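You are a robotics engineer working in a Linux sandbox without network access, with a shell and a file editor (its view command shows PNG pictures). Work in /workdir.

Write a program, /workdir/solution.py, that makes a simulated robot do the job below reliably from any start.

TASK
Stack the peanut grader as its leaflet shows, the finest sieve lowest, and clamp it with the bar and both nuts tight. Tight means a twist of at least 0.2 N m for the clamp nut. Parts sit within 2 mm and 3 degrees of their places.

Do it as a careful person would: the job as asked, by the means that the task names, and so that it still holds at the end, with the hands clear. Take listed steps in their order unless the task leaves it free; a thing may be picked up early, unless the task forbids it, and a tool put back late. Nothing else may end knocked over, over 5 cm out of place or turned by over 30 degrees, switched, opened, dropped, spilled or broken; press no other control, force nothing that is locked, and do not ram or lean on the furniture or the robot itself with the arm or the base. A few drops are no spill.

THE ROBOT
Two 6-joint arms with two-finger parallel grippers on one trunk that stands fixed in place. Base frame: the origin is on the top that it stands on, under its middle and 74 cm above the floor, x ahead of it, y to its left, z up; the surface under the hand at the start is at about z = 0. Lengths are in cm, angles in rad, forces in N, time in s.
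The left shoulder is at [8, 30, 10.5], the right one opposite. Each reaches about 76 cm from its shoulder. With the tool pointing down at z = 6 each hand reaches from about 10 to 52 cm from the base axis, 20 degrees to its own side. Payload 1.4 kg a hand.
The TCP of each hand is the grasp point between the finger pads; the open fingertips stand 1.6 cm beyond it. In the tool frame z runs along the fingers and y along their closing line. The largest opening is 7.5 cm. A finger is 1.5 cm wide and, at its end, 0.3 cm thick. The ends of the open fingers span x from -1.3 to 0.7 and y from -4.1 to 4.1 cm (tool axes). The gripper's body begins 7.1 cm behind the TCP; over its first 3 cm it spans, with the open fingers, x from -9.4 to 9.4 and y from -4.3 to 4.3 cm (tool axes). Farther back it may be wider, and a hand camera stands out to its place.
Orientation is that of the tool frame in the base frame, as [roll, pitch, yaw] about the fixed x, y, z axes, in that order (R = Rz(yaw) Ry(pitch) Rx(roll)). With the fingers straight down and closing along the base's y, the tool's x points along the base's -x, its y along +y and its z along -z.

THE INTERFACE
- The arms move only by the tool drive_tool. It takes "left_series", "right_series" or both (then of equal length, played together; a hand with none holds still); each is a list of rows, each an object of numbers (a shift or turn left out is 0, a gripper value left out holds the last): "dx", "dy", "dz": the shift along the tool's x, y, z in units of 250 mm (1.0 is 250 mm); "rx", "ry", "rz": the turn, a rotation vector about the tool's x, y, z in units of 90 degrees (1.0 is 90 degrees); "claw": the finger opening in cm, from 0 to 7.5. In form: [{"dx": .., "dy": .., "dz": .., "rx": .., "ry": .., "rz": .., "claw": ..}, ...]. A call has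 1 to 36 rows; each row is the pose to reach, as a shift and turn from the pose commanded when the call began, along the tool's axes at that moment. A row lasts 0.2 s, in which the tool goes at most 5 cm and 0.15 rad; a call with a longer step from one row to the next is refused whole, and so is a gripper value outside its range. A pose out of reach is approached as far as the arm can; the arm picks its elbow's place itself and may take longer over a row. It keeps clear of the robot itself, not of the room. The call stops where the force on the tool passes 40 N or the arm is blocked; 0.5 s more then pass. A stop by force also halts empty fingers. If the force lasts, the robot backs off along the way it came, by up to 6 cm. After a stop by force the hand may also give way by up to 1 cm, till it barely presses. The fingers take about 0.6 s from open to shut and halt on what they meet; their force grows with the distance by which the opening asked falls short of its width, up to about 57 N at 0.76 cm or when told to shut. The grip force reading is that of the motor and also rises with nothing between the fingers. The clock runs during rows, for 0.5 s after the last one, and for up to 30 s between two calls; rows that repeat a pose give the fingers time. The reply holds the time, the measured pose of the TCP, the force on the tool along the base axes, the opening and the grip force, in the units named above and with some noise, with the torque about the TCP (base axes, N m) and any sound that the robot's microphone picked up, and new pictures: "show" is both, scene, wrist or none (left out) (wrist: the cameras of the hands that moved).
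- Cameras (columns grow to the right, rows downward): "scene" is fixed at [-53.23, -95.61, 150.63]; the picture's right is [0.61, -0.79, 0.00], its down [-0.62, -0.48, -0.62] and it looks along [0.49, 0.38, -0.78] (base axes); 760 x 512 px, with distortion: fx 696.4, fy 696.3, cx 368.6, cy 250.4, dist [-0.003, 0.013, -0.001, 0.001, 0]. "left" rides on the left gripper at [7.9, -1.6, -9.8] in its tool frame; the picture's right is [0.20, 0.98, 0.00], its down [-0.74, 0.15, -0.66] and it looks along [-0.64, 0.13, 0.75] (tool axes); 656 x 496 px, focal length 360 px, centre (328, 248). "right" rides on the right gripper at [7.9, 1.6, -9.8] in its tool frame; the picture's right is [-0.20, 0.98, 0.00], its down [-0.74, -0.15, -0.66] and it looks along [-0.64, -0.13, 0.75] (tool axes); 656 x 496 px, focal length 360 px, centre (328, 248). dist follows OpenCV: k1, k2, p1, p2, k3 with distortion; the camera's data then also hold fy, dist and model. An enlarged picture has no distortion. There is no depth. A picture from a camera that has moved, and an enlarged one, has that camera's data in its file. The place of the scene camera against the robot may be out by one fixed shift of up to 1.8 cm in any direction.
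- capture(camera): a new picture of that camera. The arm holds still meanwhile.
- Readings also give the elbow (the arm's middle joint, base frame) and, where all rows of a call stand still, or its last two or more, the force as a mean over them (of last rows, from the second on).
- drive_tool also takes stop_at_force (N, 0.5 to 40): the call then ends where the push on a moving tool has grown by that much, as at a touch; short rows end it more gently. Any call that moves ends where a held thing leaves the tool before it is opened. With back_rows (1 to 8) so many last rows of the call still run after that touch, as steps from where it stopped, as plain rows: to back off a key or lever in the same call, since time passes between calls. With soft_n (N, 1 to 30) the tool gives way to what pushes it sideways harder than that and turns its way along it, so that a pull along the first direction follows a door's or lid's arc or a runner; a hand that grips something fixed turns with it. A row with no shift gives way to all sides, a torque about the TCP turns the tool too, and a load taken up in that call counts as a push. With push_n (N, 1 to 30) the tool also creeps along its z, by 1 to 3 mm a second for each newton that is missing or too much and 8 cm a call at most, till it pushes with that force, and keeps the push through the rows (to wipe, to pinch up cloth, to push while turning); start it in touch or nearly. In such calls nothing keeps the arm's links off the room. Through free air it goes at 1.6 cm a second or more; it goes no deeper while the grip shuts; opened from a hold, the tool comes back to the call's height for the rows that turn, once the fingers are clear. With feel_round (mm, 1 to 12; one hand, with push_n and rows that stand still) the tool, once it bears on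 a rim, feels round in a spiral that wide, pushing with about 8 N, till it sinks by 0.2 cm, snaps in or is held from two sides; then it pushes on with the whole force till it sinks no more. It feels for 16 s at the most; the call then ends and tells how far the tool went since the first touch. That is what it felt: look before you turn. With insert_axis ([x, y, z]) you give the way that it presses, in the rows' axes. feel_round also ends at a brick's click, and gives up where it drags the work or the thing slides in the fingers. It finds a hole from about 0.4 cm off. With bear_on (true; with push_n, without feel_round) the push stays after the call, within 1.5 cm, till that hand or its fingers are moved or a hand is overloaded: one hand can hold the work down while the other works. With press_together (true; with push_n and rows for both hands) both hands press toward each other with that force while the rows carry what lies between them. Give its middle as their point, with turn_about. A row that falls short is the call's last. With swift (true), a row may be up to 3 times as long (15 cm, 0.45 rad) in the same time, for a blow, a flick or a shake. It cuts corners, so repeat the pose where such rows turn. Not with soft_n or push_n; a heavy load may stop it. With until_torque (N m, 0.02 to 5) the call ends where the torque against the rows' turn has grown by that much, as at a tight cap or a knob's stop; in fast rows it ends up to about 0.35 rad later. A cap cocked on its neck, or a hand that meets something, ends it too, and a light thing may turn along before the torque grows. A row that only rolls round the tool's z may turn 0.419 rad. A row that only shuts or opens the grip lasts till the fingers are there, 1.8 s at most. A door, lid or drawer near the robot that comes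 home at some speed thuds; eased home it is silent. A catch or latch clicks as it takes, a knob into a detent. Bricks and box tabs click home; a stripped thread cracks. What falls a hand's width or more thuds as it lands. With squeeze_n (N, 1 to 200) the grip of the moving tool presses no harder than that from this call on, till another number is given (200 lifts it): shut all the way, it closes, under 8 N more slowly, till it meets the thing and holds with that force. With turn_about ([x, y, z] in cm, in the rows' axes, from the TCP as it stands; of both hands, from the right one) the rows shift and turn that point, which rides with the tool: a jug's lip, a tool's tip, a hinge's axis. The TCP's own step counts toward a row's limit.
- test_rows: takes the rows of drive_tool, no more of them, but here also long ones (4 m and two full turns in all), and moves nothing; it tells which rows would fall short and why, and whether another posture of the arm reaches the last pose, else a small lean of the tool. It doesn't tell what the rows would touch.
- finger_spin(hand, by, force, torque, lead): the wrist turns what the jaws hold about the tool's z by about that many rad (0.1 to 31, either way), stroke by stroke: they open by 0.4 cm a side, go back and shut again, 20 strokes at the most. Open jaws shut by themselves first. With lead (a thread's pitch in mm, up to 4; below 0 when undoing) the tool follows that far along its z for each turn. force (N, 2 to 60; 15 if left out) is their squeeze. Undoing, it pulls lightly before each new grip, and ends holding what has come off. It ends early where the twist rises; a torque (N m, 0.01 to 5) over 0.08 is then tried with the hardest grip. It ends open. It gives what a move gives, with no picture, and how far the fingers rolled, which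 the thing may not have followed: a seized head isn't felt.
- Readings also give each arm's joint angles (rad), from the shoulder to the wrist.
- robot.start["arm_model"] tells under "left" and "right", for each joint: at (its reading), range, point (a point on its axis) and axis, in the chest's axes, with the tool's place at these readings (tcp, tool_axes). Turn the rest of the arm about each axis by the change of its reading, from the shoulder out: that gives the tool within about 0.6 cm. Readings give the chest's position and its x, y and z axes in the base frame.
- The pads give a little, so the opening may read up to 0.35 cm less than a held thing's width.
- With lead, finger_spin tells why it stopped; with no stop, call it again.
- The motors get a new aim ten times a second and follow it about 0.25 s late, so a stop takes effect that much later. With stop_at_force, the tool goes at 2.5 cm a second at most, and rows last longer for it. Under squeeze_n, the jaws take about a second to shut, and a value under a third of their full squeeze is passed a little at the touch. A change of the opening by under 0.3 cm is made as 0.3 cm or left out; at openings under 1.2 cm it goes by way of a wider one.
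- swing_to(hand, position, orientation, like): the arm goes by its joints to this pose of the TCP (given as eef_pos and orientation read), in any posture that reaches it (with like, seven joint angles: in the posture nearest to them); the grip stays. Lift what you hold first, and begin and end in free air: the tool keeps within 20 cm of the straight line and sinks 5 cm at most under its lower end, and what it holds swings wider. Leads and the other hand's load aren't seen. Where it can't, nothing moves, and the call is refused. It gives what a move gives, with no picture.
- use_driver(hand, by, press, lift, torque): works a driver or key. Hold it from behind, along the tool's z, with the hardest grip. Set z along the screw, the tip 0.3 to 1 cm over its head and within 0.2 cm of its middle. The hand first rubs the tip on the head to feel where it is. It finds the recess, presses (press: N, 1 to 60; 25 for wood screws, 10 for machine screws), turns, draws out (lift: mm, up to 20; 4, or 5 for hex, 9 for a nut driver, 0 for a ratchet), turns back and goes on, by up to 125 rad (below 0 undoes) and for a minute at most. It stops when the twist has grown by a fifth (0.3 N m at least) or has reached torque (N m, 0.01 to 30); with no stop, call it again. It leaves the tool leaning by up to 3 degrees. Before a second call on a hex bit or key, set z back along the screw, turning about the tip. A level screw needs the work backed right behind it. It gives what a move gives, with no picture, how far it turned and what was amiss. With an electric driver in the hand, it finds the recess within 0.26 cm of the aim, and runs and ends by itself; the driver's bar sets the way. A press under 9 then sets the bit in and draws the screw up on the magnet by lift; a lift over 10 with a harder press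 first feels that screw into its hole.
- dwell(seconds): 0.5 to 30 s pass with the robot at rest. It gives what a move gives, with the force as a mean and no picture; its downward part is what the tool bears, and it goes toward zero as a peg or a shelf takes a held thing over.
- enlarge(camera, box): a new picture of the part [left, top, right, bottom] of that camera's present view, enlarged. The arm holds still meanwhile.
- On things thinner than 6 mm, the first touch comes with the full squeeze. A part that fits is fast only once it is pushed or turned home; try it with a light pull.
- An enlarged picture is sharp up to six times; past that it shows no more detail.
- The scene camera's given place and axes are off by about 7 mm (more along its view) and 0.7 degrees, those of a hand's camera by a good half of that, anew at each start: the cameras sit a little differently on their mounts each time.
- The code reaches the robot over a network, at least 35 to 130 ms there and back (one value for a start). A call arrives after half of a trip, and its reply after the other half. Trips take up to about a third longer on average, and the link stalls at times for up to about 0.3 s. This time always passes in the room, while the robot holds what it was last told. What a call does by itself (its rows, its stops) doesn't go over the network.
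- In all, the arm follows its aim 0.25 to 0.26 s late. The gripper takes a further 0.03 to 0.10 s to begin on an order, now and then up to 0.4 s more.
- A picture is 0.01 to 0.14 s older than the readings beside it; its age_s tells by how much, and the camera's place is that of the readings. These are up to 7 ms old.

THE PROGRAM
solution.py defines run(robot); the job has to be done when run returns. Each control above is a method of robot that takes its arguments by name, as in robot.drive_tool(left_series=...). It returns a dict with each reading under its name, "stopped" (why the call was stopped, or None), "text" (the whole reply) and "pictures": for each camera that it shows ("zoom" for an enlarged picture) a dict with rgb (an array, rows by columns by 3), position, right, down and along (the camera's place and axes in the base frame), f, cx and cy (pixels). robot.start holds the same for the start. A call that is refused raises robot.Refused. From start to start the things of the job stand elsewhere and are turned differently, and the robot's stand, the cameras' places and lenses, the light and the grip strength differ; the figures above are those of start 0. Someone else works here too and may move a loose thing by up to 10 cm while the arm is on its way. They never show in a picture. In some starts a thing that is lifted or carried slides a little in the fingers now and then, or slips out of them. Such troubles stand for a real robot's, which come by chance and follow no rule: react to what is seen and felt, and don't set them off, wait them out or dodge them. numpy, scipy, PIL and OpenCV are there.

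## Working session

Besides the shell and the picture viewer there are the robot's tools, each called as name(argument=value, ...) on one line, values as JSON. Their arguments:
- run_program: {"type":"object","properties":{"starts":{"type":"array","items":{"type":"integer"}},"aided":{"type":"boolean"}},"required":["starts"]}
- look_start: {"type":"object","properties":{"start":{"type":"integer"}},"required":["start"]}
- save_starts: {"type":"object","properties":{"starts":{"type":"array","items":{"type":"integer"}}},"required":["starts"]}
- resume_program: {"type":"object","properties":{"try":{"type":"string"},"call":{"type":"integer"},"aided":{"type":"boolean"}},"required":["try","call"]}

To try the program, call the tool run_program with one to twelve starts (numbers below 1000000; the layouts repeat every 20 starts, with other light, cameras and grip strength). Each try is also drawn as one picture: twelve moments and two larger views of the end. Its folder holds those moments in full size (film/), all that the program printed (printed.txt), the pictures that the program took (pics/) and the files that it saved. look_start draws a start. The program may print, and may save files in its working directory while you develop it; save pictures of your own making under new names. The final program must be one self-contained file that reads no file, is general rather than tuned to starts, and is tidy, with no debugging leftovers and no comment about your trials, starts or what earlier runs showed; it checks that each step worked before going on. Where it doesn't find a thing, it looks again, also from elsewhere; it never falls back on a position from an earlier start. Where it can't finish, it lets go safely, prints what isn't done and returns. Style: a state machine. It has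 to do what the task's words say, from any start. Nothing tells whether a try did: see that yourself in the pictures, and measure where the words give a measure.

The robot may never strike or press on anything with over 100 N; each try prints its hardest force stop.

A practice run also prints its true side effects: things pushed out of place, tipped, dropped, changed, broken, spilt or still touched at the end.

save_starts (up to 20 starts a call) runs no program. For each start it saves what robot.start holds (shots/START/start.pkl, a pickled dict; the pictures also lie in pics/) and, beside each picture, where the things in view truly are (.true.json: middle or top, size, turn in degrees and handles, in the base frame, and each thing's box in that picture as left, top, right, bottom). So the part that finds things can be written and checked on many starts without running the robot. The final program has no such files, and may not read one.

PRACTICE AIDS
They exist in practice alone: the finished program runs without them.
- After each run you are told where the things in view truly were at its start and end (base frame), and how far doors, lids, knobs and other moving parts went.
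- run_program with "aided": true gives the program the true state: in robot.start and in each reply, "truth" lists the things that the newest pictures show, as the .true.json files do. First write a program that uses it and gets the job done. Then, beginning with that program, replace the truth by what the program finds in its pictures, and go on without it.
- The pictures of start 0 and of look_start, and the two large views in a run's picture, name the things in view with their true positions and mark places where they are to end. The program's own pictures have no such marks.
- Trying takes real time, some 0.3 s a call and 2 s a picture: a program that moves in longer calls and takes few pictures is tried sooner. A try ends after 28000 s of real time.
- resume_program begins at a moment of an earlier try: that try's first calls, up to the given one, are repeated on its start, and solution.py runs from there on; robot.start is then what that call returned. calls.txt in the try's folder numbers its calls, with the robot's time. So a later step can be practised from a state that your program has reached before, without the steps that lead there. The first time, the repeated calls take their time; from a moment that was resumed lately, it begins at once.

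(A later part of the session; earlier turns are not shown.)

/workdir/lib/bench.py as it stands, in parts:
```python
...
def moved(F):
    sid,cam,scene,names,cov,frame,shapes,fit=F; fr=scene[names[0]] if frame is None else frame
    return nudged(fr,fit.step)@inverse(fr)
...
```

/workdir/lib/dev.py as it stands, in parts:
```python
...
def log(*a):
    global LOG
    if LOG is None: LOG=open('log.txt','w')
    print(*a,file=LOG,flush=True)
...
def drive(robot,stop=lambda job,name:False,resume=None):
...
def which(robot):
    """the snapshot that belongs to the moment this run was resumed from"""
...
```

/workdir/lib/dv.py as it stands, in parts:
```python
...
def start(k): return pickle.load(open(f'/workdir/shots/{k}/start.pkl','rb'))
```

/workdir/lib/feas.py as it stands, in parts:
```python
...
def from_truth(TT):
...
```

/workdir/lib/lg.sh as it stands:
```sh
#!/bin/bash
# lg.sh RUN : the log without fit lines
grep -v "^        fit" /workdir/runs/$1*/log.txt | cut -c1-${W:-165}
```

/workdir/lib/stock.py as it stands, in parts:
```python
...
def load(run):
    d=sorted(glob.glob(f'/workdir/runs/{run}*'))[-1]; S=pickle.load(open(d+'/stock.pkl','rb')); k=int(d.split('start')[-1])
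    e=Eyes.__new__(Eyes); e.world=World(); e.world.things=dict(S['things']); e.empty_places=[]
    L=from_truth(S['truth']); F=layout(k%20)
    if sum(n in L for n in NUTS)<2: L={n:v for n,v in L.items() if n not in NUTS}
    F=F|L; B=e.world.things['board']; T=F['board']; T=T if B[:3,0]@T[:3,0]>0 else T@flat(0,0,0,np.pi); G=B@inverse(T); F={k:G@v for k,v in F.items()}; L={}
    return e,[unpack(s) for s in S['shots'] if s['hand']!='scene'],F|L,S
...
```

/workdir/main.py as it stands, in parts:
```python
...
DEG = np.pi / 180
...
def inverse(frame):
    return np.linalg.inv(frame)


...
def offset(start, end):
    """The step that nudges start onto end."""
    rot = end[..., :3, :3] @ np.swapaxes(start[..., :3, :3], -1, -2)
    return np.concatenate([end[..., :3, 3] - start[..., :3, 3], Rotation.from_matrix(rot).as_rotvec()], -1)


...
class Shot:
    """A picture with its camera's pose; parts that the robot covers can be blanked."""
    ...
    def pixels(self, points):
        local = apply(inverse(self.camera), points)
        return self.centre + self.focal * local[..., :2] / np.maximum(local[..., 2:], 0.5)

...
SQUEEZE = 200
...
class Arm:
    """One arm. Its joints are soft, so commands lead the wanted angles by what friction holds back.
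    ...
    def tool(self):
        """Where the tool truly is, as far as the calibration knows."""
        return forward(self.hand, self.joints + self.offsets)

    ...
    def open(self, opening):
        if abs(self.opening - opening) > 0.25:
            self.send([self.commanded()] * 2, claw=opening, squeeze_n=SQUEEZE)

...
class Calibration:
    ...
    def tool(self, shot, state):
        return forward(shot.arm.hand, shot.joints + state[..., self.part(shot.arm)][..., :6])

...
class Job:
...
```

```bash
cd /workdir; cp -r src src_bak_042; grep -n "class Stroke" -A62 src/40_plans*; grep -n "def grip_pose" -B2 -A32 src/40_plans* ; grep -n "def rest_pose" -A16 src/*; grep -n "def release_opening" -A5 src/*; W=170 lib/lg.sh 042_start105 | awk '/\[604\]/{p=1} p' | head -70
```

```text
29:class Stroke:
30-    """The arc of headings along which a hand turns a nut down."""
31-    arm: "Arm"
32-    lean: float
33-    first: float
34-    last: float
35-    merit: float
36-
37-    def tools(self, nut):
38-        count = int((self.first - self.last) / (6 * DEG)) + 2
39-        return grip_pose(NUTS[0], nut, np.linspace(self.first, self.last, count), self.lean)
40-
41-
42-def is_ring(name):
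43-    return name in STACK[:-1]
44-
45-
46-def grip_opening(name):
47-    return 2.4 if is_ring(name) else 3.3 if name == "bar" else 4.6
48-
49-
50-def release_opening(name):
51-    return 1.6 if is_ring(name) else 3.3 if name == "bar" else 4.2
52-
53-
54-def grip_pose(name, frame, heading, lean, side=0.0):
55-    """The tool's pose for a grip: on a ring's wall to one side, on the bar at or before its middle, else centred."""
56-    fingers = leaning(0.0, lean)
57-    pad = fingers @ ([-0.5, 0, 0.4] if is_ring(name) else [0, 0, 1.1])
58-    lowest = np.minimum((fingers @ [0.6, 0, 1.6])[..., 2], (fingers @ [-0.4, 0, 1.6])[..., 2])
59-    ahead, aside = (3.0 * side, 0.0) if name == "bar" else (0.0, WALL_MIDDLE * side)
60-    within = pose(fingers, vector(ahead - pad[..., 0], aside, (1.25 if name in STACK else 0.27) - lowest))
61-    return pose(upright(frame[:3, 2]) @ turn(2, heading), frame[:3, 3]) @ within
62-
63-
64-def tumbled_grip(frame, heading, lean):
65-    """The tool's pose for a grip across the head of a nut that does not stand upright."""
66-    if np.sin(slant(frame)) > 0.3:
67-        heading = heading + wrap(bearing(frame[:3, 2]) - heading, np.pi)
68-    fingers = leaning(heading, lean)
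69-    place = apply(frame, 0.9 * UP) - fingers @ [0, 0, 1.0]
70-    ground = apply(frame, np.vstack(SHAPES[NUTS[0]].edges)[:, :3])[:, 2].min()
71-    lowest = place[..., 2] + np.minimum((fingers @ [0.6, 0, 1.6])[..., 2], (fingers @ [-0.4, 0, 1.6])[..., 2])
72-    return pose(fingers, place + np.maximum(ground + 0.2 - lowest, 0)[..., None] * UP)
73-
74-
75-def leans_for(name):
76-    """The leans of a grip; the bar is not held so that the camera sees it just end on."""
77-    return LEANS[np.abs(LEANS - END_ON) > 10 * DEG] if name == "bar" else LEANS
78-
79-
80-def descent(name, lean):
81-    """Shifts from a grip on the way down to it. The hand looks from the first two, and at the bar never end on."""
82-    least = 6.8 * (name == "bar") * np.greater(lean, END_ON)[..., None]
83-    return np.maximum([HOVER, 3.2, 1.6, 0], least * [1, 1, 0.5, 0])[..., None] * UP
84-
85-
86-def sides_for(name):
87-    return np.array([1.0, -1.0] if is_ring(name) else [0.0, -1.0, 1.0] if name == "bar" else [0.0])
88-
89-
90-def headings_for(name, frame, step):
91-    if name == "bar":
52-
53-
54:def grip_pose(name, frame, heading, lean, side=0.0):
55-    """The tool's pose for a grip: on a ring's wall to one side, on the bar at or before its middle, else centred."""
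56-    fingers = leaning(0.0, lean)
57-    pad = fingers @ ([-0.5, 0, 0.4] if is_ring(name) else [0, 0, 1.1])
58-    lowest = np.minimum((fingers @ [0.6, 0, 1.6])[..., 2], (fingers @ [-0.4, 0, 1.6])[..., 2])
59-    ahead, aside = (3.0 * side, 0.0) if name == "bar" else (0.0, WALL_MIDDLE * side)
60-    within = pose(fingers, vector(ahead - pad[..., 0], aside, (1.25 if name in STACK else 0.27) - lowest))
61-    return pose(upright(frame[:3, 2]) @ turn(2, heading), frame[:3, 3]) @ within
62-
63-
64-def tumbled_grip(frame, heading, lean):
65-    """The tool's pose for a grip across the head of a nut that does not stand upright."""
66-    if np.sin(slant(frame)) > 0.3:
67-        heading = heading + wrap(bearing(frame[:3, 2]) - heading, np.pi)
68-    fingers = leaning(heading, lean)
69-    place = apply(frame, 0.9 * UP) - fingers @ [0, 0, 1.0]
70-    ground = apply(frame, np.vstack(SHAPES[NUTS[0]].edges)[:, :3])[:, 2].min()
71-    lowest = place[..., 2] + np.minimum((fingers @ [0.6, 0, 1.6])[..., 2], (fingers @ [-0.4, 0, 1.6])[..., 2])
72-    return pose(fingers, place + np.maximum(ground + 0.2 - lowest, 0)[..., None] * UP)
73-
74-
75-def leans_for(name):
76-    """The leans of a grip; the bar is not held so that the camera sees it just end on."""
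77-    return LEANS[np.abs(LEANS - END_ON) > 10 * DEG] if name == "bar" else LEANS
78-
79-
80-def descent(name, lean):
81-    """Shifts from a grip on the way down to it. The hand looks from the first two, and at the bar never end on."""
82-    least = 6.8 * (name == "bar") * np.greater(lean, END_ON)[..., None]
83-    return np.maximum([HOVER, 3.2, 1.6, 0], least * [1, 1, 0.5, 0])[..., None] * UP
84-
85-
86-def sides_for(name):
src/40_plans.py:302:def rest_pose(world, arm):
src/40_plans.py-303-    """A pose out of the other arm's way, swung as far outward as there is room."""
src/40_plans.py-304-    height = 18.0 if "board" in world.things else 28.0
src/40_plans.py-305-    swing = SIDE[arm.hand] * np.array([45, 35, 25, 15, 5, 0, -10]) * DEG
src/40_plans.py-306-    tools = pose(leaning(swing, (height - 3) * 1.3 * DEG), arm_base(arm.hand) + vector(30 * np.cos(swing), 30 * np.sin(swing), height - 10.5))
src/40_plans.py-307-    return tools[np.argmax(np.minimum(world.clearance(arm, tools, 2.4), 3.0))]
src/40_plans.py:50:def release_opening(name):
src/40_plans.py-51-    return 1.6 if is_ring(name) else 3.3 if name == "bar" else 4.2
src/40_plans.py-52-
src/40_plans.py-53-
src/40_plans.py-54-def grip_pose(name, frame, heading, lean, side=0.0):
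src/40_plans.py-55-    """The tool's pose for a grip: on a ring's wall to one side, on the bar at or before its middle, else centred."""
    placed [604] second nut [ 6.95  0.04 19.94] tilt 1.4 TRUE [ 6.99  0.01 19.85] tilt 0
choose second nut [604] t=1174 cpu=80 real=1995
take_nut second nut [604] t=1174 cpu=80 real=1995
    stroke right lean 50 90..-20 merit 7.2
    placed [607] second nut [ 7.1   0.11 19.91] tilt 0.2 TRUE [ 6.99  0.01 19.85] tilt 0
    placed [609] second nut [ 7.07 -0.   19.94] tilt 2.6 TRUE [ 6.99  0.01 19.85] tilt 0
    placed [611] second nut [ 7.   -0.03 19.95] tilt 2.6 TRUE [ 6.99  0.01 19.85] tilt 0
    idle [0.13] drift [ 0.03 -0.17 -0.08]
turn_nut second nut [612] t=1202 cpu=81 real=2019
        settle 0 calls [0.1  0.04 0.03] -> [0.1  0.04 0.03] [ 0.1  -0.15  0.02]
    shut [613] 2.59
    relax [614] twist 0.14 F [-3.6, -7.7, -0.2] grip 28.2
turn_nut second nut [617] t=1215 cpu=81 real=2052
        settle 0 calls [ 0.05  0.02 -0.01] -> [ 0.05  0.02 -0.01] [-0.01 -0.16  0.03]
    shut [618] 2.65
    relax [619] twist 0.14 F [-4.0, -9.0, 0.2] grip 27.8
turn_nut second nut [622] t=1229 cpu=81 real=2085
    placed [623] second nut [ 7.14 -0.04 19.89] tilt 0.4 TRUE [ 6.99  0.01 19.85] tilt 0
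        settle 1 calls [ 0.23 -0.2  -0.32] -> [ 0.05 -0.08 -0.03] [-0.13  0.16 -0.23]
    shut [625] 2.64
    relax [626] twist 0.15 F [-4.6, -8.0, 0.3] grip 28.0
turn_nut second nut [629] t=1244 cpu=81 real=2120
        settle 0 calls [0.05 0.1  0.09] -> [0.05 0.1  0.09] [-0.01 -0.16  0.05]
    shut [630] 2.6
    relax [631] twist 0.13 F [-4.1, -8.7, 0.2] grip 28.8
turn_nut second nut [634] t=1259 cpu=81 real=2155
        settle 0 calls [ 0.06 -0.04  0.02] -> [ 0.06 -0.04  0.02] [-0.    0.06 -0.03]
    shut [635] 2.66
    relax [636] twist 0.16 F [-3.7, -7.4, -0.1] grip 26.8
turn_nut second nut [639] t=1272 cpu=81 real=2187
    placed [640] second nut [ 7.21  0.12 19.76] tilt 0.1 TRUE [ 6.99  0.01 19.65] tilt 0
        settle 2 calls [-0.14 -0.08 -0.08] -> [ 0.05 -0.02  0.26] [ 0.26 -0.46 -0.06]
    shut [643] 2.64
    relax [644] twist 0.14 F [-3.8, -8.0, -0.5] grip 27.3
turn_nut second nut [647] t=1289 cpu=82 real=2223
        settle 0 calls [-0.05 -0.02 -0.01] -> [-0.05 -0.02 -0.01] [ 0.12  0.18 -0.13]
    shut [648] 2.64
    relax [649] twist 0.14 F [-3.6, -8.2, -0.5] grip 27.2
turn_nut second nut [652] t=1303 cpu=82 real=2259
        settle 0 calls [-0.05  0.04  0.09] -> [-0.05  0.04  0.09] [-0.   -0.05 -0.27]
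    shut [653] 2.66
    relax [654] twist 0.12 F [-2.7, -8.5, -0.7] grip 28.3
turn_nut second nut [657] t=1316 cpu=82 real=2295
    placed [658] second nut [ 7.15  0.16 19.64] tilt 0.5 TRUE [ 6.99  0.01 19.55] tilt 0
        settle 0 calls [-0.07 -0.03 -0.17] -> [-0.07 -0.03 -0.17] [ 0.18 -0.22 -0.13]
    shut [659] 2.6
    relax [660] twist 0.14 F [-3.4, -7.4, -0.1] grip 28.1
turn_nut second nut [663] t=1331 cpu=82 real=2334
        settle 0 calls [ 0.03  0.04 -0.08] -> [ 0.03  0.04 -0.08] [-0.1   0.13  0.15]
    shut [664] 2.64
    relax [665] twist 0.11 F [-4.2, -8.7, 0.5] grip 27.9
turn_nut second nut [668] t=1345 cpu=82 real=2369
        settle 1 calls [ 0.11 -0.11  0.07] -> [-0.01 -0.03  0.25] [ 0.3  -0.33 -0.27]
    shut [670] 2.67
    relax [671] twist 0.14 F [-2.9, -8.1, 0.3] grip 27.1
turn_nut second nut [674] t=1360 cpu=82 real=2414
    placed [675] second nut [ 7.14 -0.02 19.53] tilt 0.5 TRUE [ 6.99  0.01 19.45] tilt 0
        settle 1 calls [0.24 0.02 0.05] -> [ 0.08 -0.   -0.09] [ 0.21  0.   -0.19]
    shut [677] 2.59
    relax [678] twist 0.15 F [-4.4, -7.7, 0.1] grip 28.3
turn_nut second nut [681] t=1376 cpu=83 real=2454
        settle 0 calls [0.04 0.07 0.02] -> [0.04 0.07 0.02] [ 0.22 -0.1   0.02]
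    shut [682] 2.65
    relax [683] twist 0.11 F [-4.0, -8.9, 0.3] grip 28.2
turn_nut second nut [686] t=1389 cpu=83 real=2492
        settle 0 calls [0.01 0.02 0.12] -> [0.01 0.02 0.12] [ 0.1  -0.07 -0.04]
    shut [687] 2.65
    relax [688] twist 0.1 F [-4.1, -8.0, -0.7] grip 25.9
turn_nut second nut [691] t=1403 cpu=83 real=2530
    placed [692] second nut [ 7.11 -0.03 19.42] tilt 0.2 TRUE [ 6.99  0.01 19.35] tilt 0
```

```bash
cd /workdir; cat lib/stacktrack.py; python lib/stacktrack.py 042_start105 | tail -30; cat lib/feas.py | head -30
```

```text
import sys,glob,pickle,re; sys.path.insert(0,'/workdir/lib')
from dev import *
for run in sys.argv[1:]:
    d=glob.glob(f'/workdir/runs/{run}*')[0]; last=None; known={}; print(run)
    states=[(int(n),s) for s,n in re.findall(r'^(\w+ [\w ]+) \[(\d+)\]',open(d+'/log.txt').read(),re.M)]
    for f in sorted(glob.glob(d+'/s[0-9]*.pkl'),key=lambda f:int(f.split('/s')[-1][:-4])):
        S=pickle.load(open(f,'rb'))
        if not S['truth']: continue
        known|=from_truth(S['truth'])
        if 'lid' not in known or known['lid'][2,3]<15 or norm(known['lid'][:2,3]-known['stand'][:2,3])>1 or known['lid'][2,3]>16.45: continue
        b=np.array(known['stand'][:2,3]); base=b if last is None else base
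        now=' '.join(f"{n[:3]}({known[n][0,3]-base[0]:+.1f},{known[n][1,3]-base[1]:+.1f},{bearing(known[n][:3,0])/DEG:.0f})" for n in ('stand',)+STACK+('bar',) if n in known and norm(known[n][:2,3]-b)<1).replace('+0.0','0').replace('-0.0','0').replace('0.','.')
        if now!=last: print('  ',S['call'],[s for n,s in states if n<S['call']][-1][:16],now)
        last=now
042_start105
   294 lower lid sta(0,0,-81) pan(0,+.1,63) blu(-.1,+.1,81) gre(-.1,+.1,-107) yel(0,+.1,7) red(0,0,166) lid(0,-.1,94)
   305 inspect lid sta(0,0,-81) pan(0,+.1,63) blu(-.1,+.1,81) gre(-.1,+.1,-107) yel(0,+.1,7) red(0,0,166) lid(-.1,0,94)
   343 thread bar sta(0,0,-81) pan(0,+.1,63) blu(-.1,+.1,81) gre(-.1,+.1,-107) yel(0,+.1,7) red(0,0,166) lid(-.1,0,94) bar(-.1,+.1,-80)
   350 thread bar sta(0,0,-81) pan(0,+.1,63) blu(-.1,+.1,81) gre(-.1,+.1,-107) yel(0,+.1,7) red(0,0,166) lid(-.1,0,94) bar(-.4,+.1,-81)
   355 thread bar sta(0,0,-81) pan(0,+.1,63) blu(-.1,+.1,81) gre(-.1,+.1,-107) yel(0,+.1,7) red(0,0,166) lid(-.1,0,94) bar(-.2,+.1,-81)
   357 thread bar sta(0,0,-81) pan(0,+.1,63) blu(-.1,+.1,81) gre(-.1,+.1,-107) yel(0,+.1,7) red(0,0,166) lid(-.1,0,94) bar(0,0,-81)
   362 let_down bar sta(0,0,-81) pan(0,+.1,63) blu(-.1,+.1,81) gre(-.1,+.1,-107) yel(0,+.1,7) red(0,0,166) lid(-.1,0,94) bar(0,+.1,-81)
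   623 turn_nut second  sta(0,0,-81) pan(0,+.1,63) blu(-.1,+.1,81) gre(-.1,+.1,-107) yel(-.1,+.1,7) red(-.1,0,166) lid(-.2,0,94) bar(0,+.1,-81)
   658 turn_nut second  sta(0,0,-81) pan(0,+.1,63) blu(-.1,+.1,81) gre(-.1,+.1,-107) yel(-.1,+.1,7) red(-.2,0,166) lid(-.3,0,94) bar(0,+.1,-81)
   675 turn_nut second  sta(0,0,-81) pan(0,+.1,63) blu(-.1,+.1,81) gre(-.1,+.1,-107) yel(-.2,+.1,7) red(-.2,0,166) lid(-.3,0,94) bar(0,+.1,-81)
import sys,json,time; sys.path.insert(0,'/workdir')
from main import *
class A:
    def __init__(s,h): s.hand=h; s.offsets=np.zeros(6); s.tool=from_params(np.array([29,30*SIDE[h],20,0,.3,0]))
NAMES={'grader stand':'stand','catch pan':'pan','blue sieve':'blue','green sieve':'green','yellow sieve':'yellow','red sieve':'red','grader lid':'lid','clamp bar':'bar','peanut grader board':'board'}
def from_truth(TT):
    out={}; nuts=list(NUTS)
    for t in TT:
        n=NAMES.get(t['name']) or (nuts.pop(0) if t['name']=='clamp nut' else None)
        if n: out[n]=flat(*t['centre'][:2],t['centre'][2]-SHAPES[n].height/2,t['yaw']*DEG); out[n+'_tilt']=t['tilt']
    b=out.get('board')
    for n in [k for k in out if k.endswith('_tilt')]:
        t=out.pop(n)*DEG; n=n[:-5]
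        if t>2*DEG and b is not None:
            p=apply(inverse(b),out[n][:3,3]); d=b[:3,0]*np.sign(p[0]) if abs(p[0])-38>abs(p[1])-17 else b[:3,1]*np.sign(p[1])
            if n=='bar': d=out[n][:3,0]*np.sign(d@out[n][:3,0])
            R=upright(UP*np.cos(t)+d*np.sin(t)); c=out[n][:3,3]+UP*SHAPES[n].height/2
            out[n]=pose(R@out[n][:3,:3],c-R[:,2]*SHAPES[n].height/2)
    return out
def layout(k): return from_truth(json.load(open(f'/workdir/shots/{k}/pics/000_scene.true.json'))['things'])
if __name__=='__main__':
  for k in range(20):
    w=World(); w.things=layout(k); w.arms={h:A(h) for h in SIDE}; S=w.things['stand']; out=[]; t0=time.time()
    for i,n in enumerate(STACK+('bar',)+NUTS):
        if n not in w.things: continue
        z=1.4+2.8*i if n in STACK else 18 if n=='bar' else 19.2; best=[]
        for px in ((7,-7) if n in NUTS else (0,)):
          seat=S@flat(px,0,z); b=(-999,)
          for h,a in w.arms.items():
            o=w.arms['left' if h=='right' else 'right']; o.tool=from_params(np.array([22,47*SIDE[o.hand],20,0,.3,0]))
```

```bash
cd /workdir; cat >> lib/dev.py <<'P'
def watch_strokes(limit=14,split=True):
    """enlarged scene pictures of the stack at each stage of a stroke"""
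    ctx={}
    def snap(label):
        job=ctx.get('job')
        if job is None: return
        if 'box' not in ctx:
            whole=job.robot.start['pictures']['scene']; p=Shot(whole,job.eyes.scene_camera,job.eyes.scene_gains).pixels(job.world.things['stand'][:3,3][None]+[0,0,10])[0]
            ctx['box']=np.r_[p-[76,51],p+[76,51]].tolist(); ctx['n']=0
        r=job.robot.enlarge(camera='scene',box=ctx['box']); a=ctx['arm']
        cv2.imwrite(f"w{ctx['n']:03d}.png",r['pictures']['zoom']['rgb'][...,::-1])
        L=from_truth(job.robot.truth); 
        log(f"  W {ctx['n']} {label} tool {a.tool[:3,3]} F {a.reply[a.hand+'_wrist_force']} T {a.reply[a.hand+'_wrist_torque']} "+' '.join(f"{n[:3]} {L[n][:3,3]}" for n in ('stand','lid','bar') if n in L))
        pickle.dump((ctx['n'],label,a.tool,a.commands.get(a.hand),a.reading,job.robot.truth,job.spin and job.spin.nut),open('watch.pkl','ab')); ctx['n']+=1
    def wrap_(n):
        f=getattr(Arm,n)
        def g(s,*a,**k):
            ctx['arm']=s
            if n=='follow' and split and ctx.get('job') and k.get('free')==False and len(a[0])>8 and ctx['job'].spin.count%2==0:
                for part in np.array_split(np.asarray(a[0]),4): f(s,part,**k); snap('part')
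                return
            r=f(s,*a,**k); snap(n); return r
        setattr(Arm,n,g)
    for n in('shut','follow','relax','open'): wrap_(n)
    tn=Job.turn_nut
    def turn_nut(s):
        if s.spin.count>=limit: return None
        ctx['job']=s; ctx['arm']=s.spin.stroke.arm; snap('start'); return tn(s)
    Job.turn_nut=turn_nut
P
cat > solution.py <<'P'
import sys; sys.path.insert(0,'/workdir/lib')
from dev import *
def run(robot):
    watch_strokes(12)
    drive(robot,lambda job,name: job.troubles>3 or time.time()-T0>5400 or sum(job.setbacks.values())>16,which(robot))
P
```

```text
(no output)
```

resume_program(try="042_start105", call=604, aided=true)

```text
start 105: the program ran to its end; ended at 1387 s after 153 calls; force stops 0; side effects: none; picture: runs/043_start105/film.png
truly, at the start (base frame, cm): grader stand middle [42.2, 2.8, 11.4], turned -81.0 degrees; catch pan middle [22.9, -20.3, 2.9], turned 19.0 degrees; blue sieve middle [40.7, 30.0, 2.9], turned 161.0 degrees; green sieve middle [46.6, -31.8, 2.9], turned 175.0 degrees; yellow sieve middle [21.3, 18.4, 2.9], turned 89.0 degrees; red sieve middle [24.9, 31.9, 2.9], turned -100.0 degrees; grader lid middle [30.5, -38.0, 2.6], turned 29.0 degrees; clamp bar middle [21.7, -5.9, 1.8], turned -137.0 degrees; clamp nut middle [46.3, 15.9, 1.9], turned -179.0 degrees; clamp nut middle [37.9, -21.9, 1.9], turned 152.0 degrees; peanut grader board middle [33.4, -1.7, 0.6], turned -86.0 degrees; peanut grader leaflet middle [64.2, 0.0, 13.3], turned -90.0 degrees
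truly, at the end (base frame, cm): grader stand middle [42.2, 2.8, 11.4], turned -81.0 degrees; catch pan middle [42.2, 2.9, 4.3], turned 63.0 degrees; blue sieve middle [42.1, 2.9, 7.1], turned 81.0 degrees; green sieve middle [42.1, 2.9, 9.8], turned -107.0 degrees; yellow sieve middle [42.0, 2.9, 12.6], turned 7.0 degrees; red sieve middle [42.0, 2.8, 15.3], turned 166.0 degrees; grader lid middle [41.9, 2.8, 17.8], turned 94.0 degrees; clamp bar middle [42.2, 2.9, 19.8], turned -81.0 degrees; clamp nut middle [41.1, 9.7, 21.1], turned -100.0 degrees; clamp nut middle [43.3, -4.1, 21.4], turned -93.0 degrees; peanut grader board middle [33.4, -1.7, 0.6], turned -86.0 degrees; peanut grader leaflet middle [64.2, 0.0, 13.3], turned -90.0 degrees; new year tray board middle [56.0, -15.3, 62.6], turned -90.0 degrees
resume (np.float64(1.4775869127213366), '/workdir/runs/042_start105/snap604.pkl')
END pan [-0.1   0.02  1.4 ] blu [-0.11 -0.08  4.2 ] gre [-0.11 -0.08  6.9 ] yel [-0.13 -0.18  9.7 ] red [-0.03 -0.2  12.4 ] lid [-0.05 -0.3  15.2 ] bar [-0.1   0.02 18.  ] fir [-6.99 -0.01 19.2 ] sec [ 6.99  0.01 19.5 ]
built 9 tight 1 setbacks {} calls 153 t 1386.7 cpu 6
```

```bash
cd /workdir; grep " W " runs/043_start105/log.txt | cut -c1-190 | head -20; ls runs/043_start105 | head -5
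```

```text
  W 0 start tool [42.2  -5.16 22.81] F [-9.4, -1.0, -6.6] T [-0.04, -0.1, -0.12] sta [42.2   2.8   1.25] lid [42.1  2.8 16.4] bar [42.2  2.9 19.2]
  W 1 shut tool [42.55 -5.06 23.18] F [-5.7, -1.2, -0.1] T [-0.05, -0.09, -0.03] sta [42.2   2.8   1.25] lid [42.1  2.8 16.4] bar [42.2  2.9 19.2]
  W 2 follow tool [41.85 -4.2  23.15] F [-4.0, -9.5, 0.1] T [-0.12, 0.07, 0.11] sta [42.2   2.8   1.25] lid [42.1  2.8 16.4] bar [42.2  2.9 19.2]
  W 3 relax tool [41.88 -4.24 23.28] F [1.2, 2.9, 1.8] T [-0.1, 0.09, 0.03] sta [42.2   2.8   1.25] lid [42.1  2.8 16.4] bar [42.2  2.9 19.2]
  W 4 open tool [41.87 -4.24 23.28] F [0.4, 0.6, 2.0] T [-0.02, 0.04, -0.02] sta [42.2   2.8   1.25] lid [42.1  2.8 16.4] bar [42.2  2.9 19.2]
  W 5 follow tool [42.39 -5.11 22.77] F [-9.3, -0.8, -5.8] T [-0.03, -0.09, -0.09] sta [42.2   2.8   1.25] lid [42.1  2.8 16.4] bar [42.2  2.9 19.2]
  W 6 start tool [42.39 -5.11 22.77] F [-9.3, -0.8, -5.8] T [-0.03, -0.09, -0.09] sta [42.2   2.8   1.25] lid [42.1  2.8 16.4] bar [42.2  2.9 19.2]
  W 7 shut tool [42.55 -5.08 22.75] F [-10.1, -0.3, -1.6] T [-0.1, -0.17, -0.08] sta [42.2   2.8   1.25] lid [42.   2.8 16.4] bar [42.2  2.9 19.2]
  W 8 follow tool [41.85 -4.18 22.83] F [-2.8, -9.8, 0.2] T [-0.09, 0.1, 0.14] sta [42.2   2.8   1.25] lid [42.   2.8 16.4] bar [42.2  2.9 19.2]
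  W 9 relax tool [41.87 -4.22 22.87] F [2.0, 2.8, 2.2] T [-0.16, 0.09, -0.04] sta [42.2   2.8   1.25] lid [42.   2.8 16.4] bar [42.2  2.9 19.2]
  W 10 open tool [41.86 -4.21 22.86] F [-0.4, 0.0, -0.3] T [0.0, -0.03, 0.01] sta [42.2   2.8   1.25] lid [42.   2.8 16.4] bar [42.2  2.9 19.2]
  W 11 follow tool [42.3  -5.04 22.82] F [-10.5, -1.5, -6.5] T [-0.01, -0.1, -0.07] sta [42.2   2.8   1.25] lid [42.   2.8 16.4] bar [42.2  2.9 19.2]
  W 12 start tool [42.3  -5.04 22.82] F [-10.5, -1.5, -6.5] T [-0.01, -0.1, -0.07] sta [42.2   2.8   1.25] lid [42.   2.8 16.4] bar [42.2  2.9 19.2]
  W 13 shut tool [42.53 -5.27 22.45] F [2.1, 2.3, 0.3] T [-0.05, 0.11, -0.07] sta [42.2   2.8   1.25] lid [42.   2.8 16.4] bar [42.2  2.9 19.2]
  W 14 follow tool [41.71 -4.17 22.4 ] F [-3.0, -8.1, 0.1] T [-0.04, 0.06, 0.14] sta [42.2   2.8   1.25] lid [42.   2.8 16.4] bar [42.2  2.9 19.2]
  W 15 relax tool [41.73 -4.21 22.46] F [-0.8, 0.2, 0.0] T [-0.22, 0.08, -0.01] sta [42.2   2.8   1.25] lid [42.   2.8 16.4] bar [42.2  2.9 19.2]
  W 16 open tool [41.73 -4.2  22.47] F [-0.4, -0.6, -0.2] T [-0.02, 0.02, 0.04] sta [42.2   2.8   1.25] lid [42.   2.8 16.4] bar [42.2  2.9 19.2]
  W 17 follow tool [42.4 -5.3 22.7] F [-10.0, -1.8, -6.6] T [-0.03, -0.08, -0.12] sta [42.2   2.8   1.25] lid [42.   2.8 16.4] bar [42.2  2.9 19.2]
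  W 18 start tool [42.4 -5.3 22.7] F [-10.0, -1.8, -6.6] T [-0.03, -0.08, -0.12] sta [42.2   2.8   1.25] lid [42.   2.8 16.4] bar [42.2  2.9 19.2]
  W 19 shut tool [42.55 -5.29 22.7 ] F [-7.8, 0.1, -0.6] T [-0.06, -0.18, -0.14] sta [42.2   2.8   1.25] lid [42.   2.8 16.4] bar [42.2  2.9 19.2]
calls.txt
film
film.png
fits.pkl
log.txt
```

View /workdir/runs/043_start105/w001.png

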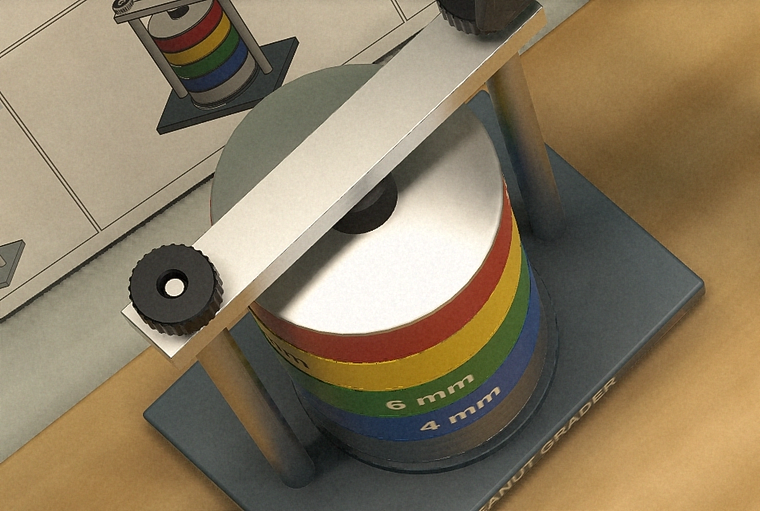

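```bash
cd /workdir; cat > lib/wtrack.py <<'P'
import sys,glob,pickle,cv2,numpy as np
sys.path.insert(0,'/workdir')
d=sys.argv[1]; boxes=eval(sys.argv[2])
rec=[]
f=open(d+'/watch.pkl','rb')
while True:
    try: rec.append(pickle.load(f))
    except EOFError: break
g=lambda n: cv2.GaussianBlur(cv2.imread(f'{d}/w{n:03d}.png',0).astype(np.float32),(0,0),1.2)
ref=g(0)
np.set_printoptions(precision=2,suppress=True,linewidth=200)
for r in rec:
    im=g(r[0]); out=[]
    for k,(l,t,rr,b) in boxes.items():
        W=np.array([[1,0,l],[0,1,t]],np.float32)
        try: _,W=cv2.findTransformECC(ref[t:b,l:rr],im,W,cv2.MOTION_TRANSLATION,(3,60,1e-5),None,1); out.append(f'{k} {W[0,2]-l:+5.1f},{W[1,2]-t:+5.1f}')
        except cv2.error: out.append(f'{k}     ?      ')
    print(f'{r[0]:3d} {r[1]:7s}',' | '.join(out))
P
python lib/wtrack.py runs/043_start105 "dict(nut=(120,235,230,340),lid=(250,280,470,345),txt=(380,370,510,440),plate=(640,250,720,330))"
```

```text
  0 start   nut  +0.0, +0.0 | lid  +0.0, +0.0 | txt  +0.0, +0.0 | plate  +0.0, +0.0
  1 shut    nut  +0.0, +0.0 | lid  +0.1, +0.1 | txt  +0.0, +0.1 | plate  -0.0, -0.0
  2 follow  nut  +0.2, +0.1 | lid  -1.4, +0.2 | txt  -0.1, +0.1 | plate  -0.1, +0.1
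  3 relax   nut  +0.2, +0.0 | lid  -1.4, +0.2 | txt  -0.0, +0.1 | plate  -0.1, +0.1
  4 open    nut  +0.2, +0.0 | lid  -1.4, +0.2 | txt  -0.1, +0.1 | plate  -0.2, +0.1
  5 follow  nut  +0.0, +0.0 | lid  +0.1, +0.2 | txt  +0.0, +0.0 | plate  -0.0, -0.0
  6 start   nut  +0.0, +0.0 | lid  +0.1, +0.2 | txt  -0.0, +0.0 | plate  -0.0, +0.0
  7 shut    nut  +0.0, +0.0 | lid  +0.4, +0.7 | txt  +0.1, +0.2 | plate  -0.0, -0.0
  8 follow  nut  +0.2, +0.1 | lid  -1.4, +0.8 | txt  +0.0, +0.2 | plate  -0.1, +0.1
  9 relax   nut  +0.2, +0.0 | lid  -1.4, +0.8 | txt  +0.0, +0.2 | plate  -0.1, +0.1
 10 open    nut  +0.2, +0.1 | lid  -1.4, +0.8 | txt  +0.1, +0.2 | plate  -0.2, +0.1
 11 follow  nut  +0.0, +0.0 | lid  +0.4, +0.7 | txt  +0.1, +0.2 | plate  +0.0, +0.0
 12 start   nut  +0.0, +0.0 | lid  +0.4, +0.7 | txt  +0.1, +0.2 | plate  +0.1, +0.0
 13 shut    nut  +0.0, +0.0 | lid  +0.5, +1.0 | txt  +0.1, +0.2 | plate  +0.0, +0.0
 14 follow  nut  +0.2, +0.1 | lid  -1.3, +1.0 | txt  +0.1, +0.3 | plate  -0.1, +0.1
 15 relax   nut  +0.2, +0.0 | lid  -1.2, +1.0 | txt  +0.1, +0.3 | plate  -0.1, +0.1
 16 open    nut  +0.2, +0.0 | lid  -1.3, +1.0 | txt  +0.1, +0.2 | plate  -0.2, +0.2
 17 follow  nut  +0.0, +0.0 | lid  +0.4, +1.0 | txt  +0.1, +0.2 | plate  +0.0, +0.1
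 18 start   nut  +0.0, +0.0 | lid  +0.4, +1.0 | txt  +0.1, +0.2 | plate  +0.0, +0.1
 19 shut    nut  +0.0, +0.0 | lid  +0.6, +1.3 | txt  +0.2, +0.3 | plate  -0.0, +0.0
 20 follow  nut  +0.2, +0.0 | lid  -1.0, +1.3 | txt  +0.2, +0.3 | plate  -0.1, +0.1
 21 relax   nut  +0.2, +0.0 | lid  -1.0, +1.3 | txt  +0.2, +0.3 | plate  -0.1, +0.2
 22 open    nut  +0.2, +0.0 | lid  -1.1, +1.3 | txt  +0.2, +0.3 | plate  -0.1, +0.2
 23 follow  nut  +0.0, +0.0 | lid  +0.6, +1.3 | txt  +0.2, +0.2 | plate  +0.0, +0.1
 24 start   nut  +0.0, +0.0 | lid  +0.6, +1.3 | txt  +0.2, +0.3 | plate  +0.0, +0.1
 25 shut    nut  +0.0, +0.0 | lid  +0.6, +1.4 | txt  +0.2, +0.3 | plate  +0.0, +0.0
 26 follow  nut  +0.2, +0.0 | lid  -1.0, +1.4 | txt  +0.2, +0.3 | plate  -0.1, +0.2
 27 relax   nut  +0.2, +0.0 | lid  -1.1, +1.4 | txt  +0.1, +0.3 | plate  -0.1, +0.2
 28 open    nut  +0.2, +0.0 | lid  -1.1, +1.4 | txt  +0.2, +0.3 | plate  -0.2, +0.2
 29 follow  nut  +0.0, -0.0 | lid  +0.7, +1.4 | txt  +0.2, +0.3 | plate  +0.0, +0.1
 30 start   nut  +0.0, +0.0 | lid  +0.6, +1.4 | txt  +0.2, +0.3 | plate  +0.0, +0.1
 31 shut    nut  +0.0, -0.0 | lid  +0.7, +1.6 | txt  +0.2, +0.3 | plate  +0.1, +0.0
 32 follow  nut  +0.2, +0.0 | lid  -1.1, +1.6 | txt  +0.3, +0.3 | plate  -0.1, +0.1
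 33 relax   nut  +0.2, +0.0 | lid  -1.2, +1.6 | txt  +0.2, +0.3 | plate  -0.1, +0.1
 34 open    nut  +0.2, +0.0 | lid  -1.1, +1.6 | txt  +0.2, +0.3 | plate  -0.1, +0.2
 35 follow  nut  +0.0, -0.0 | lid  +0.7, +1.6 | txt  +0.3, +0.3 | plate  +0.0, +0.1
 36 start   nut  +0.1, -0.0 | lid  +0.7, +1.6 | txt  +0.3, +0.3 | plate  +0.1, +0.0
 37 shut    nut  +0.1, +0.0 | lid  +0.9, +2.1 | txt  +0.4, +0.5 | plate  +0.0, +0.0
 38 follow  nut  +0.2, +0.0 | lid  -0.9, +2.0 | txt  +0.3, +0.5 | plate  -0.1, +0.2
 39 relax   nut  +0.2, +0.0 | lid  -0.9, +2.0 | txt  +0.3, +0.5 | plate  -0.1, +0.2
 40 open    nut  +0.2, +0.0 | lid  -0.9, +2.1 | txt  +0.3, +0.5 | plate  -0.1, +0.2
 41 follow  nut  +0.0, +0.0 | lid  +0.9, +2.1 | txt  +0.4, +0.5 | plate  +0.0, +0.1
 42 start   nut  +0.1, +0.0 | lid  +0.9, +2.1 | txt  +0.4, +0.5 | plate  +0.0, +0.1
 43 shut    nut  +0.1, +0.0 | lid  +1.1, +2.5 | txt  +0.5, +0.6 | plate  +0.0, +0.1
 44 follow  nut  +0.2, +0.0 | lid  -1.2, +2.4 | txt  +0.5, +0.6 | plate  -0.1, +0.2
 45 relax   nut  +0.2, +0.0 | lid  -1.1, +2.4 | txt  +0.4, +0.7 | plate  -0.1, +0.2
 46 open    nut  +0.2, +0.0 | lid  -1.1, +2.4 | txt  +0.4, +0.6 | plate  -0.1, +0.2
 47 follow  nut  +0.1, -0.0 | lid  +1.1, +2.4 | txt  +0.5, +0.6 | plate  +0.0, +0.1
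 48 start   nut  +0.1, +0.0 | lid  +1.1, +2.4 | txt  +0.5, +0.6 | plate  +0.0, +0.1
 49 shut    nut  +0.1, -0.0 | lid  +1.1, +2.7 | txt  +0.7, +0.8 | plate  +0.1, +0.0
 50 follow  nut  +0.3, +0.0 | lid  -1.3, +2.7 | txt  +0.7, +0.8 | plate  -0.1, +0.1
 51 relax   nut  +0.2, +0.0 | lid  -1.3, +2.7 | txt  +0.7, +0.8 | plate  -0.1, +0.2
 52 open    nut  +0.3, +0.0 | lid  -1.3, +2.7 | txt  +0.7, +0.8 | plate  -0.1, +0.2
 53 follow  nut  +0.1, -0.0 | lid  +1.1, +2.7 | txt  +0.7, +0.8 | plate  +0.1, +0.1
 54 start   nut  +0.1, +0.0 | lid  +1.1, +2.7 | txt  +0.7, +0.8 | plate  +0.0, +0.1
 55 shut    nut  +0.1, +0.0 | lid  +1.4, +3.2 | txt  +0.8, +0.9 | plate  +0.0, +0.0
 56 follow  nut  +0.3, +0.1 | lid  -1.1, +3.1 | txt  +0.8, +0.9 | plate  -0.1, +0.2
 57 relax   nut  +0.3, +0.0 | lid  -1.2, +3.1 | txt  +0.8, +0.9 | plate  -0.0, +0.2
 58 open    nut  +0.3, +0.1 | lid  -1.2, +3.1 | txt  +0.8, +0.9 | plate  -0.1, +0.2
 59 follow  nut  +0.1, -0.0 | lid  +1.3, +3.1 | txt  +0.8, +0.9 | plate  +0.0, +0.1
 60 start   nut  +0.1, +0.0 | lid  +1.3, +3.1 | txt  +0.8, +0.9 | plate  +0.1, +0.1
 61 shut    nut  +0.1, +0.0 | lid  +1.3, +3.2 | txt  +0.9, +1.0 | plate  +0.1, +0.1
 62 follow  nut  +0.3, +0.0 | lid  -1.1, +3.1 | txt  +0.9, +1.0 | plate  -0.0, +0.2
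 63 relax   nut  +0.3, +0.1 | lid  -1.2, +3.1 | txt  +0.9, +1.1 | plate  -0.0, +0.2
 64 open    nut  +0.3, +0.1 | lid  -1.2, +3.1 | txt  +0.9, +1.0 | plate  -0.1, +0.2
 65 follow  nut  +0.1, +0.0 | lid  +1.3, +3.2 | txt  +0.9, +1.0 | plate  +0.1, +0.2
 66 start   nut  +0.1, +0.0 | lid  +1.2, +3.2 | txt  +0.9, +1.0 | plate  +0.1, +0.1
 67 shut    nut  +0.1, +0.0 | lid  +1.2, +3.0 | txt  +0.9, +1.0 | plate  +0.1, +0.1
 68 follow  nut  +0.3, +0.0 | lid  -1.2, +3.0 | txt  +0.9, +1.0 | plate  +0.0, +0.2
 69 relax   nut  +0.3, +0.0 | lid  -1.2, +3.0 | txt  +0.9, +1.0 | plate  -0.0, +0.2
 70 open    nut  +0.3, +0.1 | lid  -1.3, +3.0 | txt  +0.9, +1.0 | plate  -0.1, +0.2
 71 follow  nut  +0.1, +0.0 | lid  +1.2, +3.0 | txt  +0.9, +1.0 | plate  +0.1, +0.2
```

```bash
cd /workdir; cat >> lib/dev.py <<'P'
def watch_shuts(limit,variant):
    """enlarged scene pictures before and after each shut of a stroke"""
    ctx={}
    def snap(label,a):
        job=ctx['job']
        if 'box' not in ctx:
            whole=job.robot.start['pictures']['scene']; p=Shot(whole,job.eyes.scene_camera,job.eyes.scene_gains).pixels(job.world.things['stand'][:3,3][None]+[0,0,10])[0]
            ctx['box']=np.r_[p-[76,51],p+[76,51]].tolist(); ctx['n']=0
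        r=job.robot.enlarge(camera='scene',box=ctx['box'])
        cv2.imwrite(f"w{ctx['n']:03d}.png",r['pictures']['zoom']['rgb'][...,::-1])
        last=ctx.get('tool',a.tool); ctx['tool']=a.tool; d=offset(np.eye(4),inverse(last)@a.tool)
        log(f"  W {ctx['n']} {label} t {job.robot.t:.1f} moved(tool axes) {d[:3]} {d[3:]/DEG} open {a.opening} grip {a.reply[a.hand+'_grasp_force']} F {a.reply[a.hand+'_wrist_force']}")
        pickle.dump((ctx['n'],label),open('watch.pkl','ab')); ctx['n']+=1
    sh=Arm.shut
    def shut(s,sq=SQUEEZE):
        if 'job' not in ctx: return sh(s,sq)
        snap('before',s); variant(s,sq,sh,lambda l:snap(l,s),ctx['job'])
    Arm.shut=shut
    tn=Job.turn_nut
    def turn_nut(s):
        if s.spin.count>=limit: return None
        ctx['job']=s; return tn(s)
    Job.turn_nut=turn_nut
P
cat > solution.py <<'P'
import sys; sys.path.insert(0,'/workdir/lib')
from dev import *
def v(arm,sq,shut,snap,job):
    if job.spin.count<=8: shut(arm,5); snap('soft')
    shut(arm,sq); snap('full')
def run(robot):
    watch_shuts(11,v)
    drive(robot,lambda job,name: job.troubles>3 or time.time()-T0>5400 or sum(job.setbacks.values())>16,which(robot))
P
```

```text
(no output)
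```

resume_program(try="042_start105", call=604, aided=true)

```text
start 105: the program ran to its end; ended at 1382 s after 114 calls; force stops 0; side effects: none; picture: runs/044_start105/film.png
truly, at the start (base frame, cm): grader stand middle [42.2, 2.8, 11.4], turned -81.0 degrees; catch pan middle [22.9, -20.3, 2.9], turned 19.0 degrees; blue sieve middle [40.7, 30.0, 2.9], turned 161.0 degrees; green sieve middle [46.6, -31.8, 2.9], turned 175.0 degrees; yellow sieve middle [21.3, 18.4, 2.9], turned 89.0 degrees; red sieve middle [24.9, 31.9, 2.9], turned -100.0 degrees; grader lid middle [30.5, -38.0, 2.6], turned 29.0 degrees; clamp bar middle [21.7, -5.9, 1.8], turned -137.0 degrees; clamp nut middle [46.3, 15.9, 1.9], turned -179.0 degrees; clamp nut middle [37.9, -21.9, 1.9], turned 152.0 degrees; peanut grader board middle [33.4, -1.7, 0.6], turned -86.0 degrees; peanut grader leaflet middle [64.2, 0.0, 13.3], turned -90.0 degrees
truly, at the end (base frame, cm): grader stand middle [42.2, 2.8, 11.4], turned -81.0 degrees; catch pan middle [42.2, 2.9, 4.3], turned 63.0 degrees; blue sieve middle [42.1, 2.9, 7.1], turned 81.0 degrees; green sieve middle [42.1, 2.9, 9.8], turned -107.0 degrees; yellow sieve middle [42.1, 2.9, 12.6], turned 7.0 degrees; red sieve middle [42.1, 2.8, 15.3], turned 166.0 degrees; grader lid middle [42.0, 2.8, 17.8], turned 94.0 degrees; clamp bar middle [42.2, 2.9, 19.8], turned -81.0 degrees; clamp nut middle [41.1, 9.7, 21.1], turned -100.0 degrees; clamp nut middle [43.3, -4.1, 21.4], turned 22.0 degrees; peanut grader board middle [33.4, -1.7, 0.6], turned -86.0 degrees; peanut grader leaflet middle [64.2, 0.0, 13.3], turned -90.0 degrees; new year tray board middle [56.0, -15.3, 62.6], turned -90.0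 degrees
resume (np.float64(1.4775869127213366), '/workdir/runs/042_start105/snap604.pkl')
END pan [-0.1   0.02  1.4 ] blu [-0.11 -0.08  4.2 ] gre [-0.11 -0.08  6.9 ] yel [-0.11 -0.08  9.7 ] red [-0.02 -0.1  12.4 ] lid [-0.03 -0.2  15.2 ] bar [-0.1   0.02 18.  ] fir [-6.99 -0.01 19.2 ] sec [ 6.99  0.01 19.5 ]
built 9 tight 1 setbacks {} calls 114 t 1381.5 cpu 4
```

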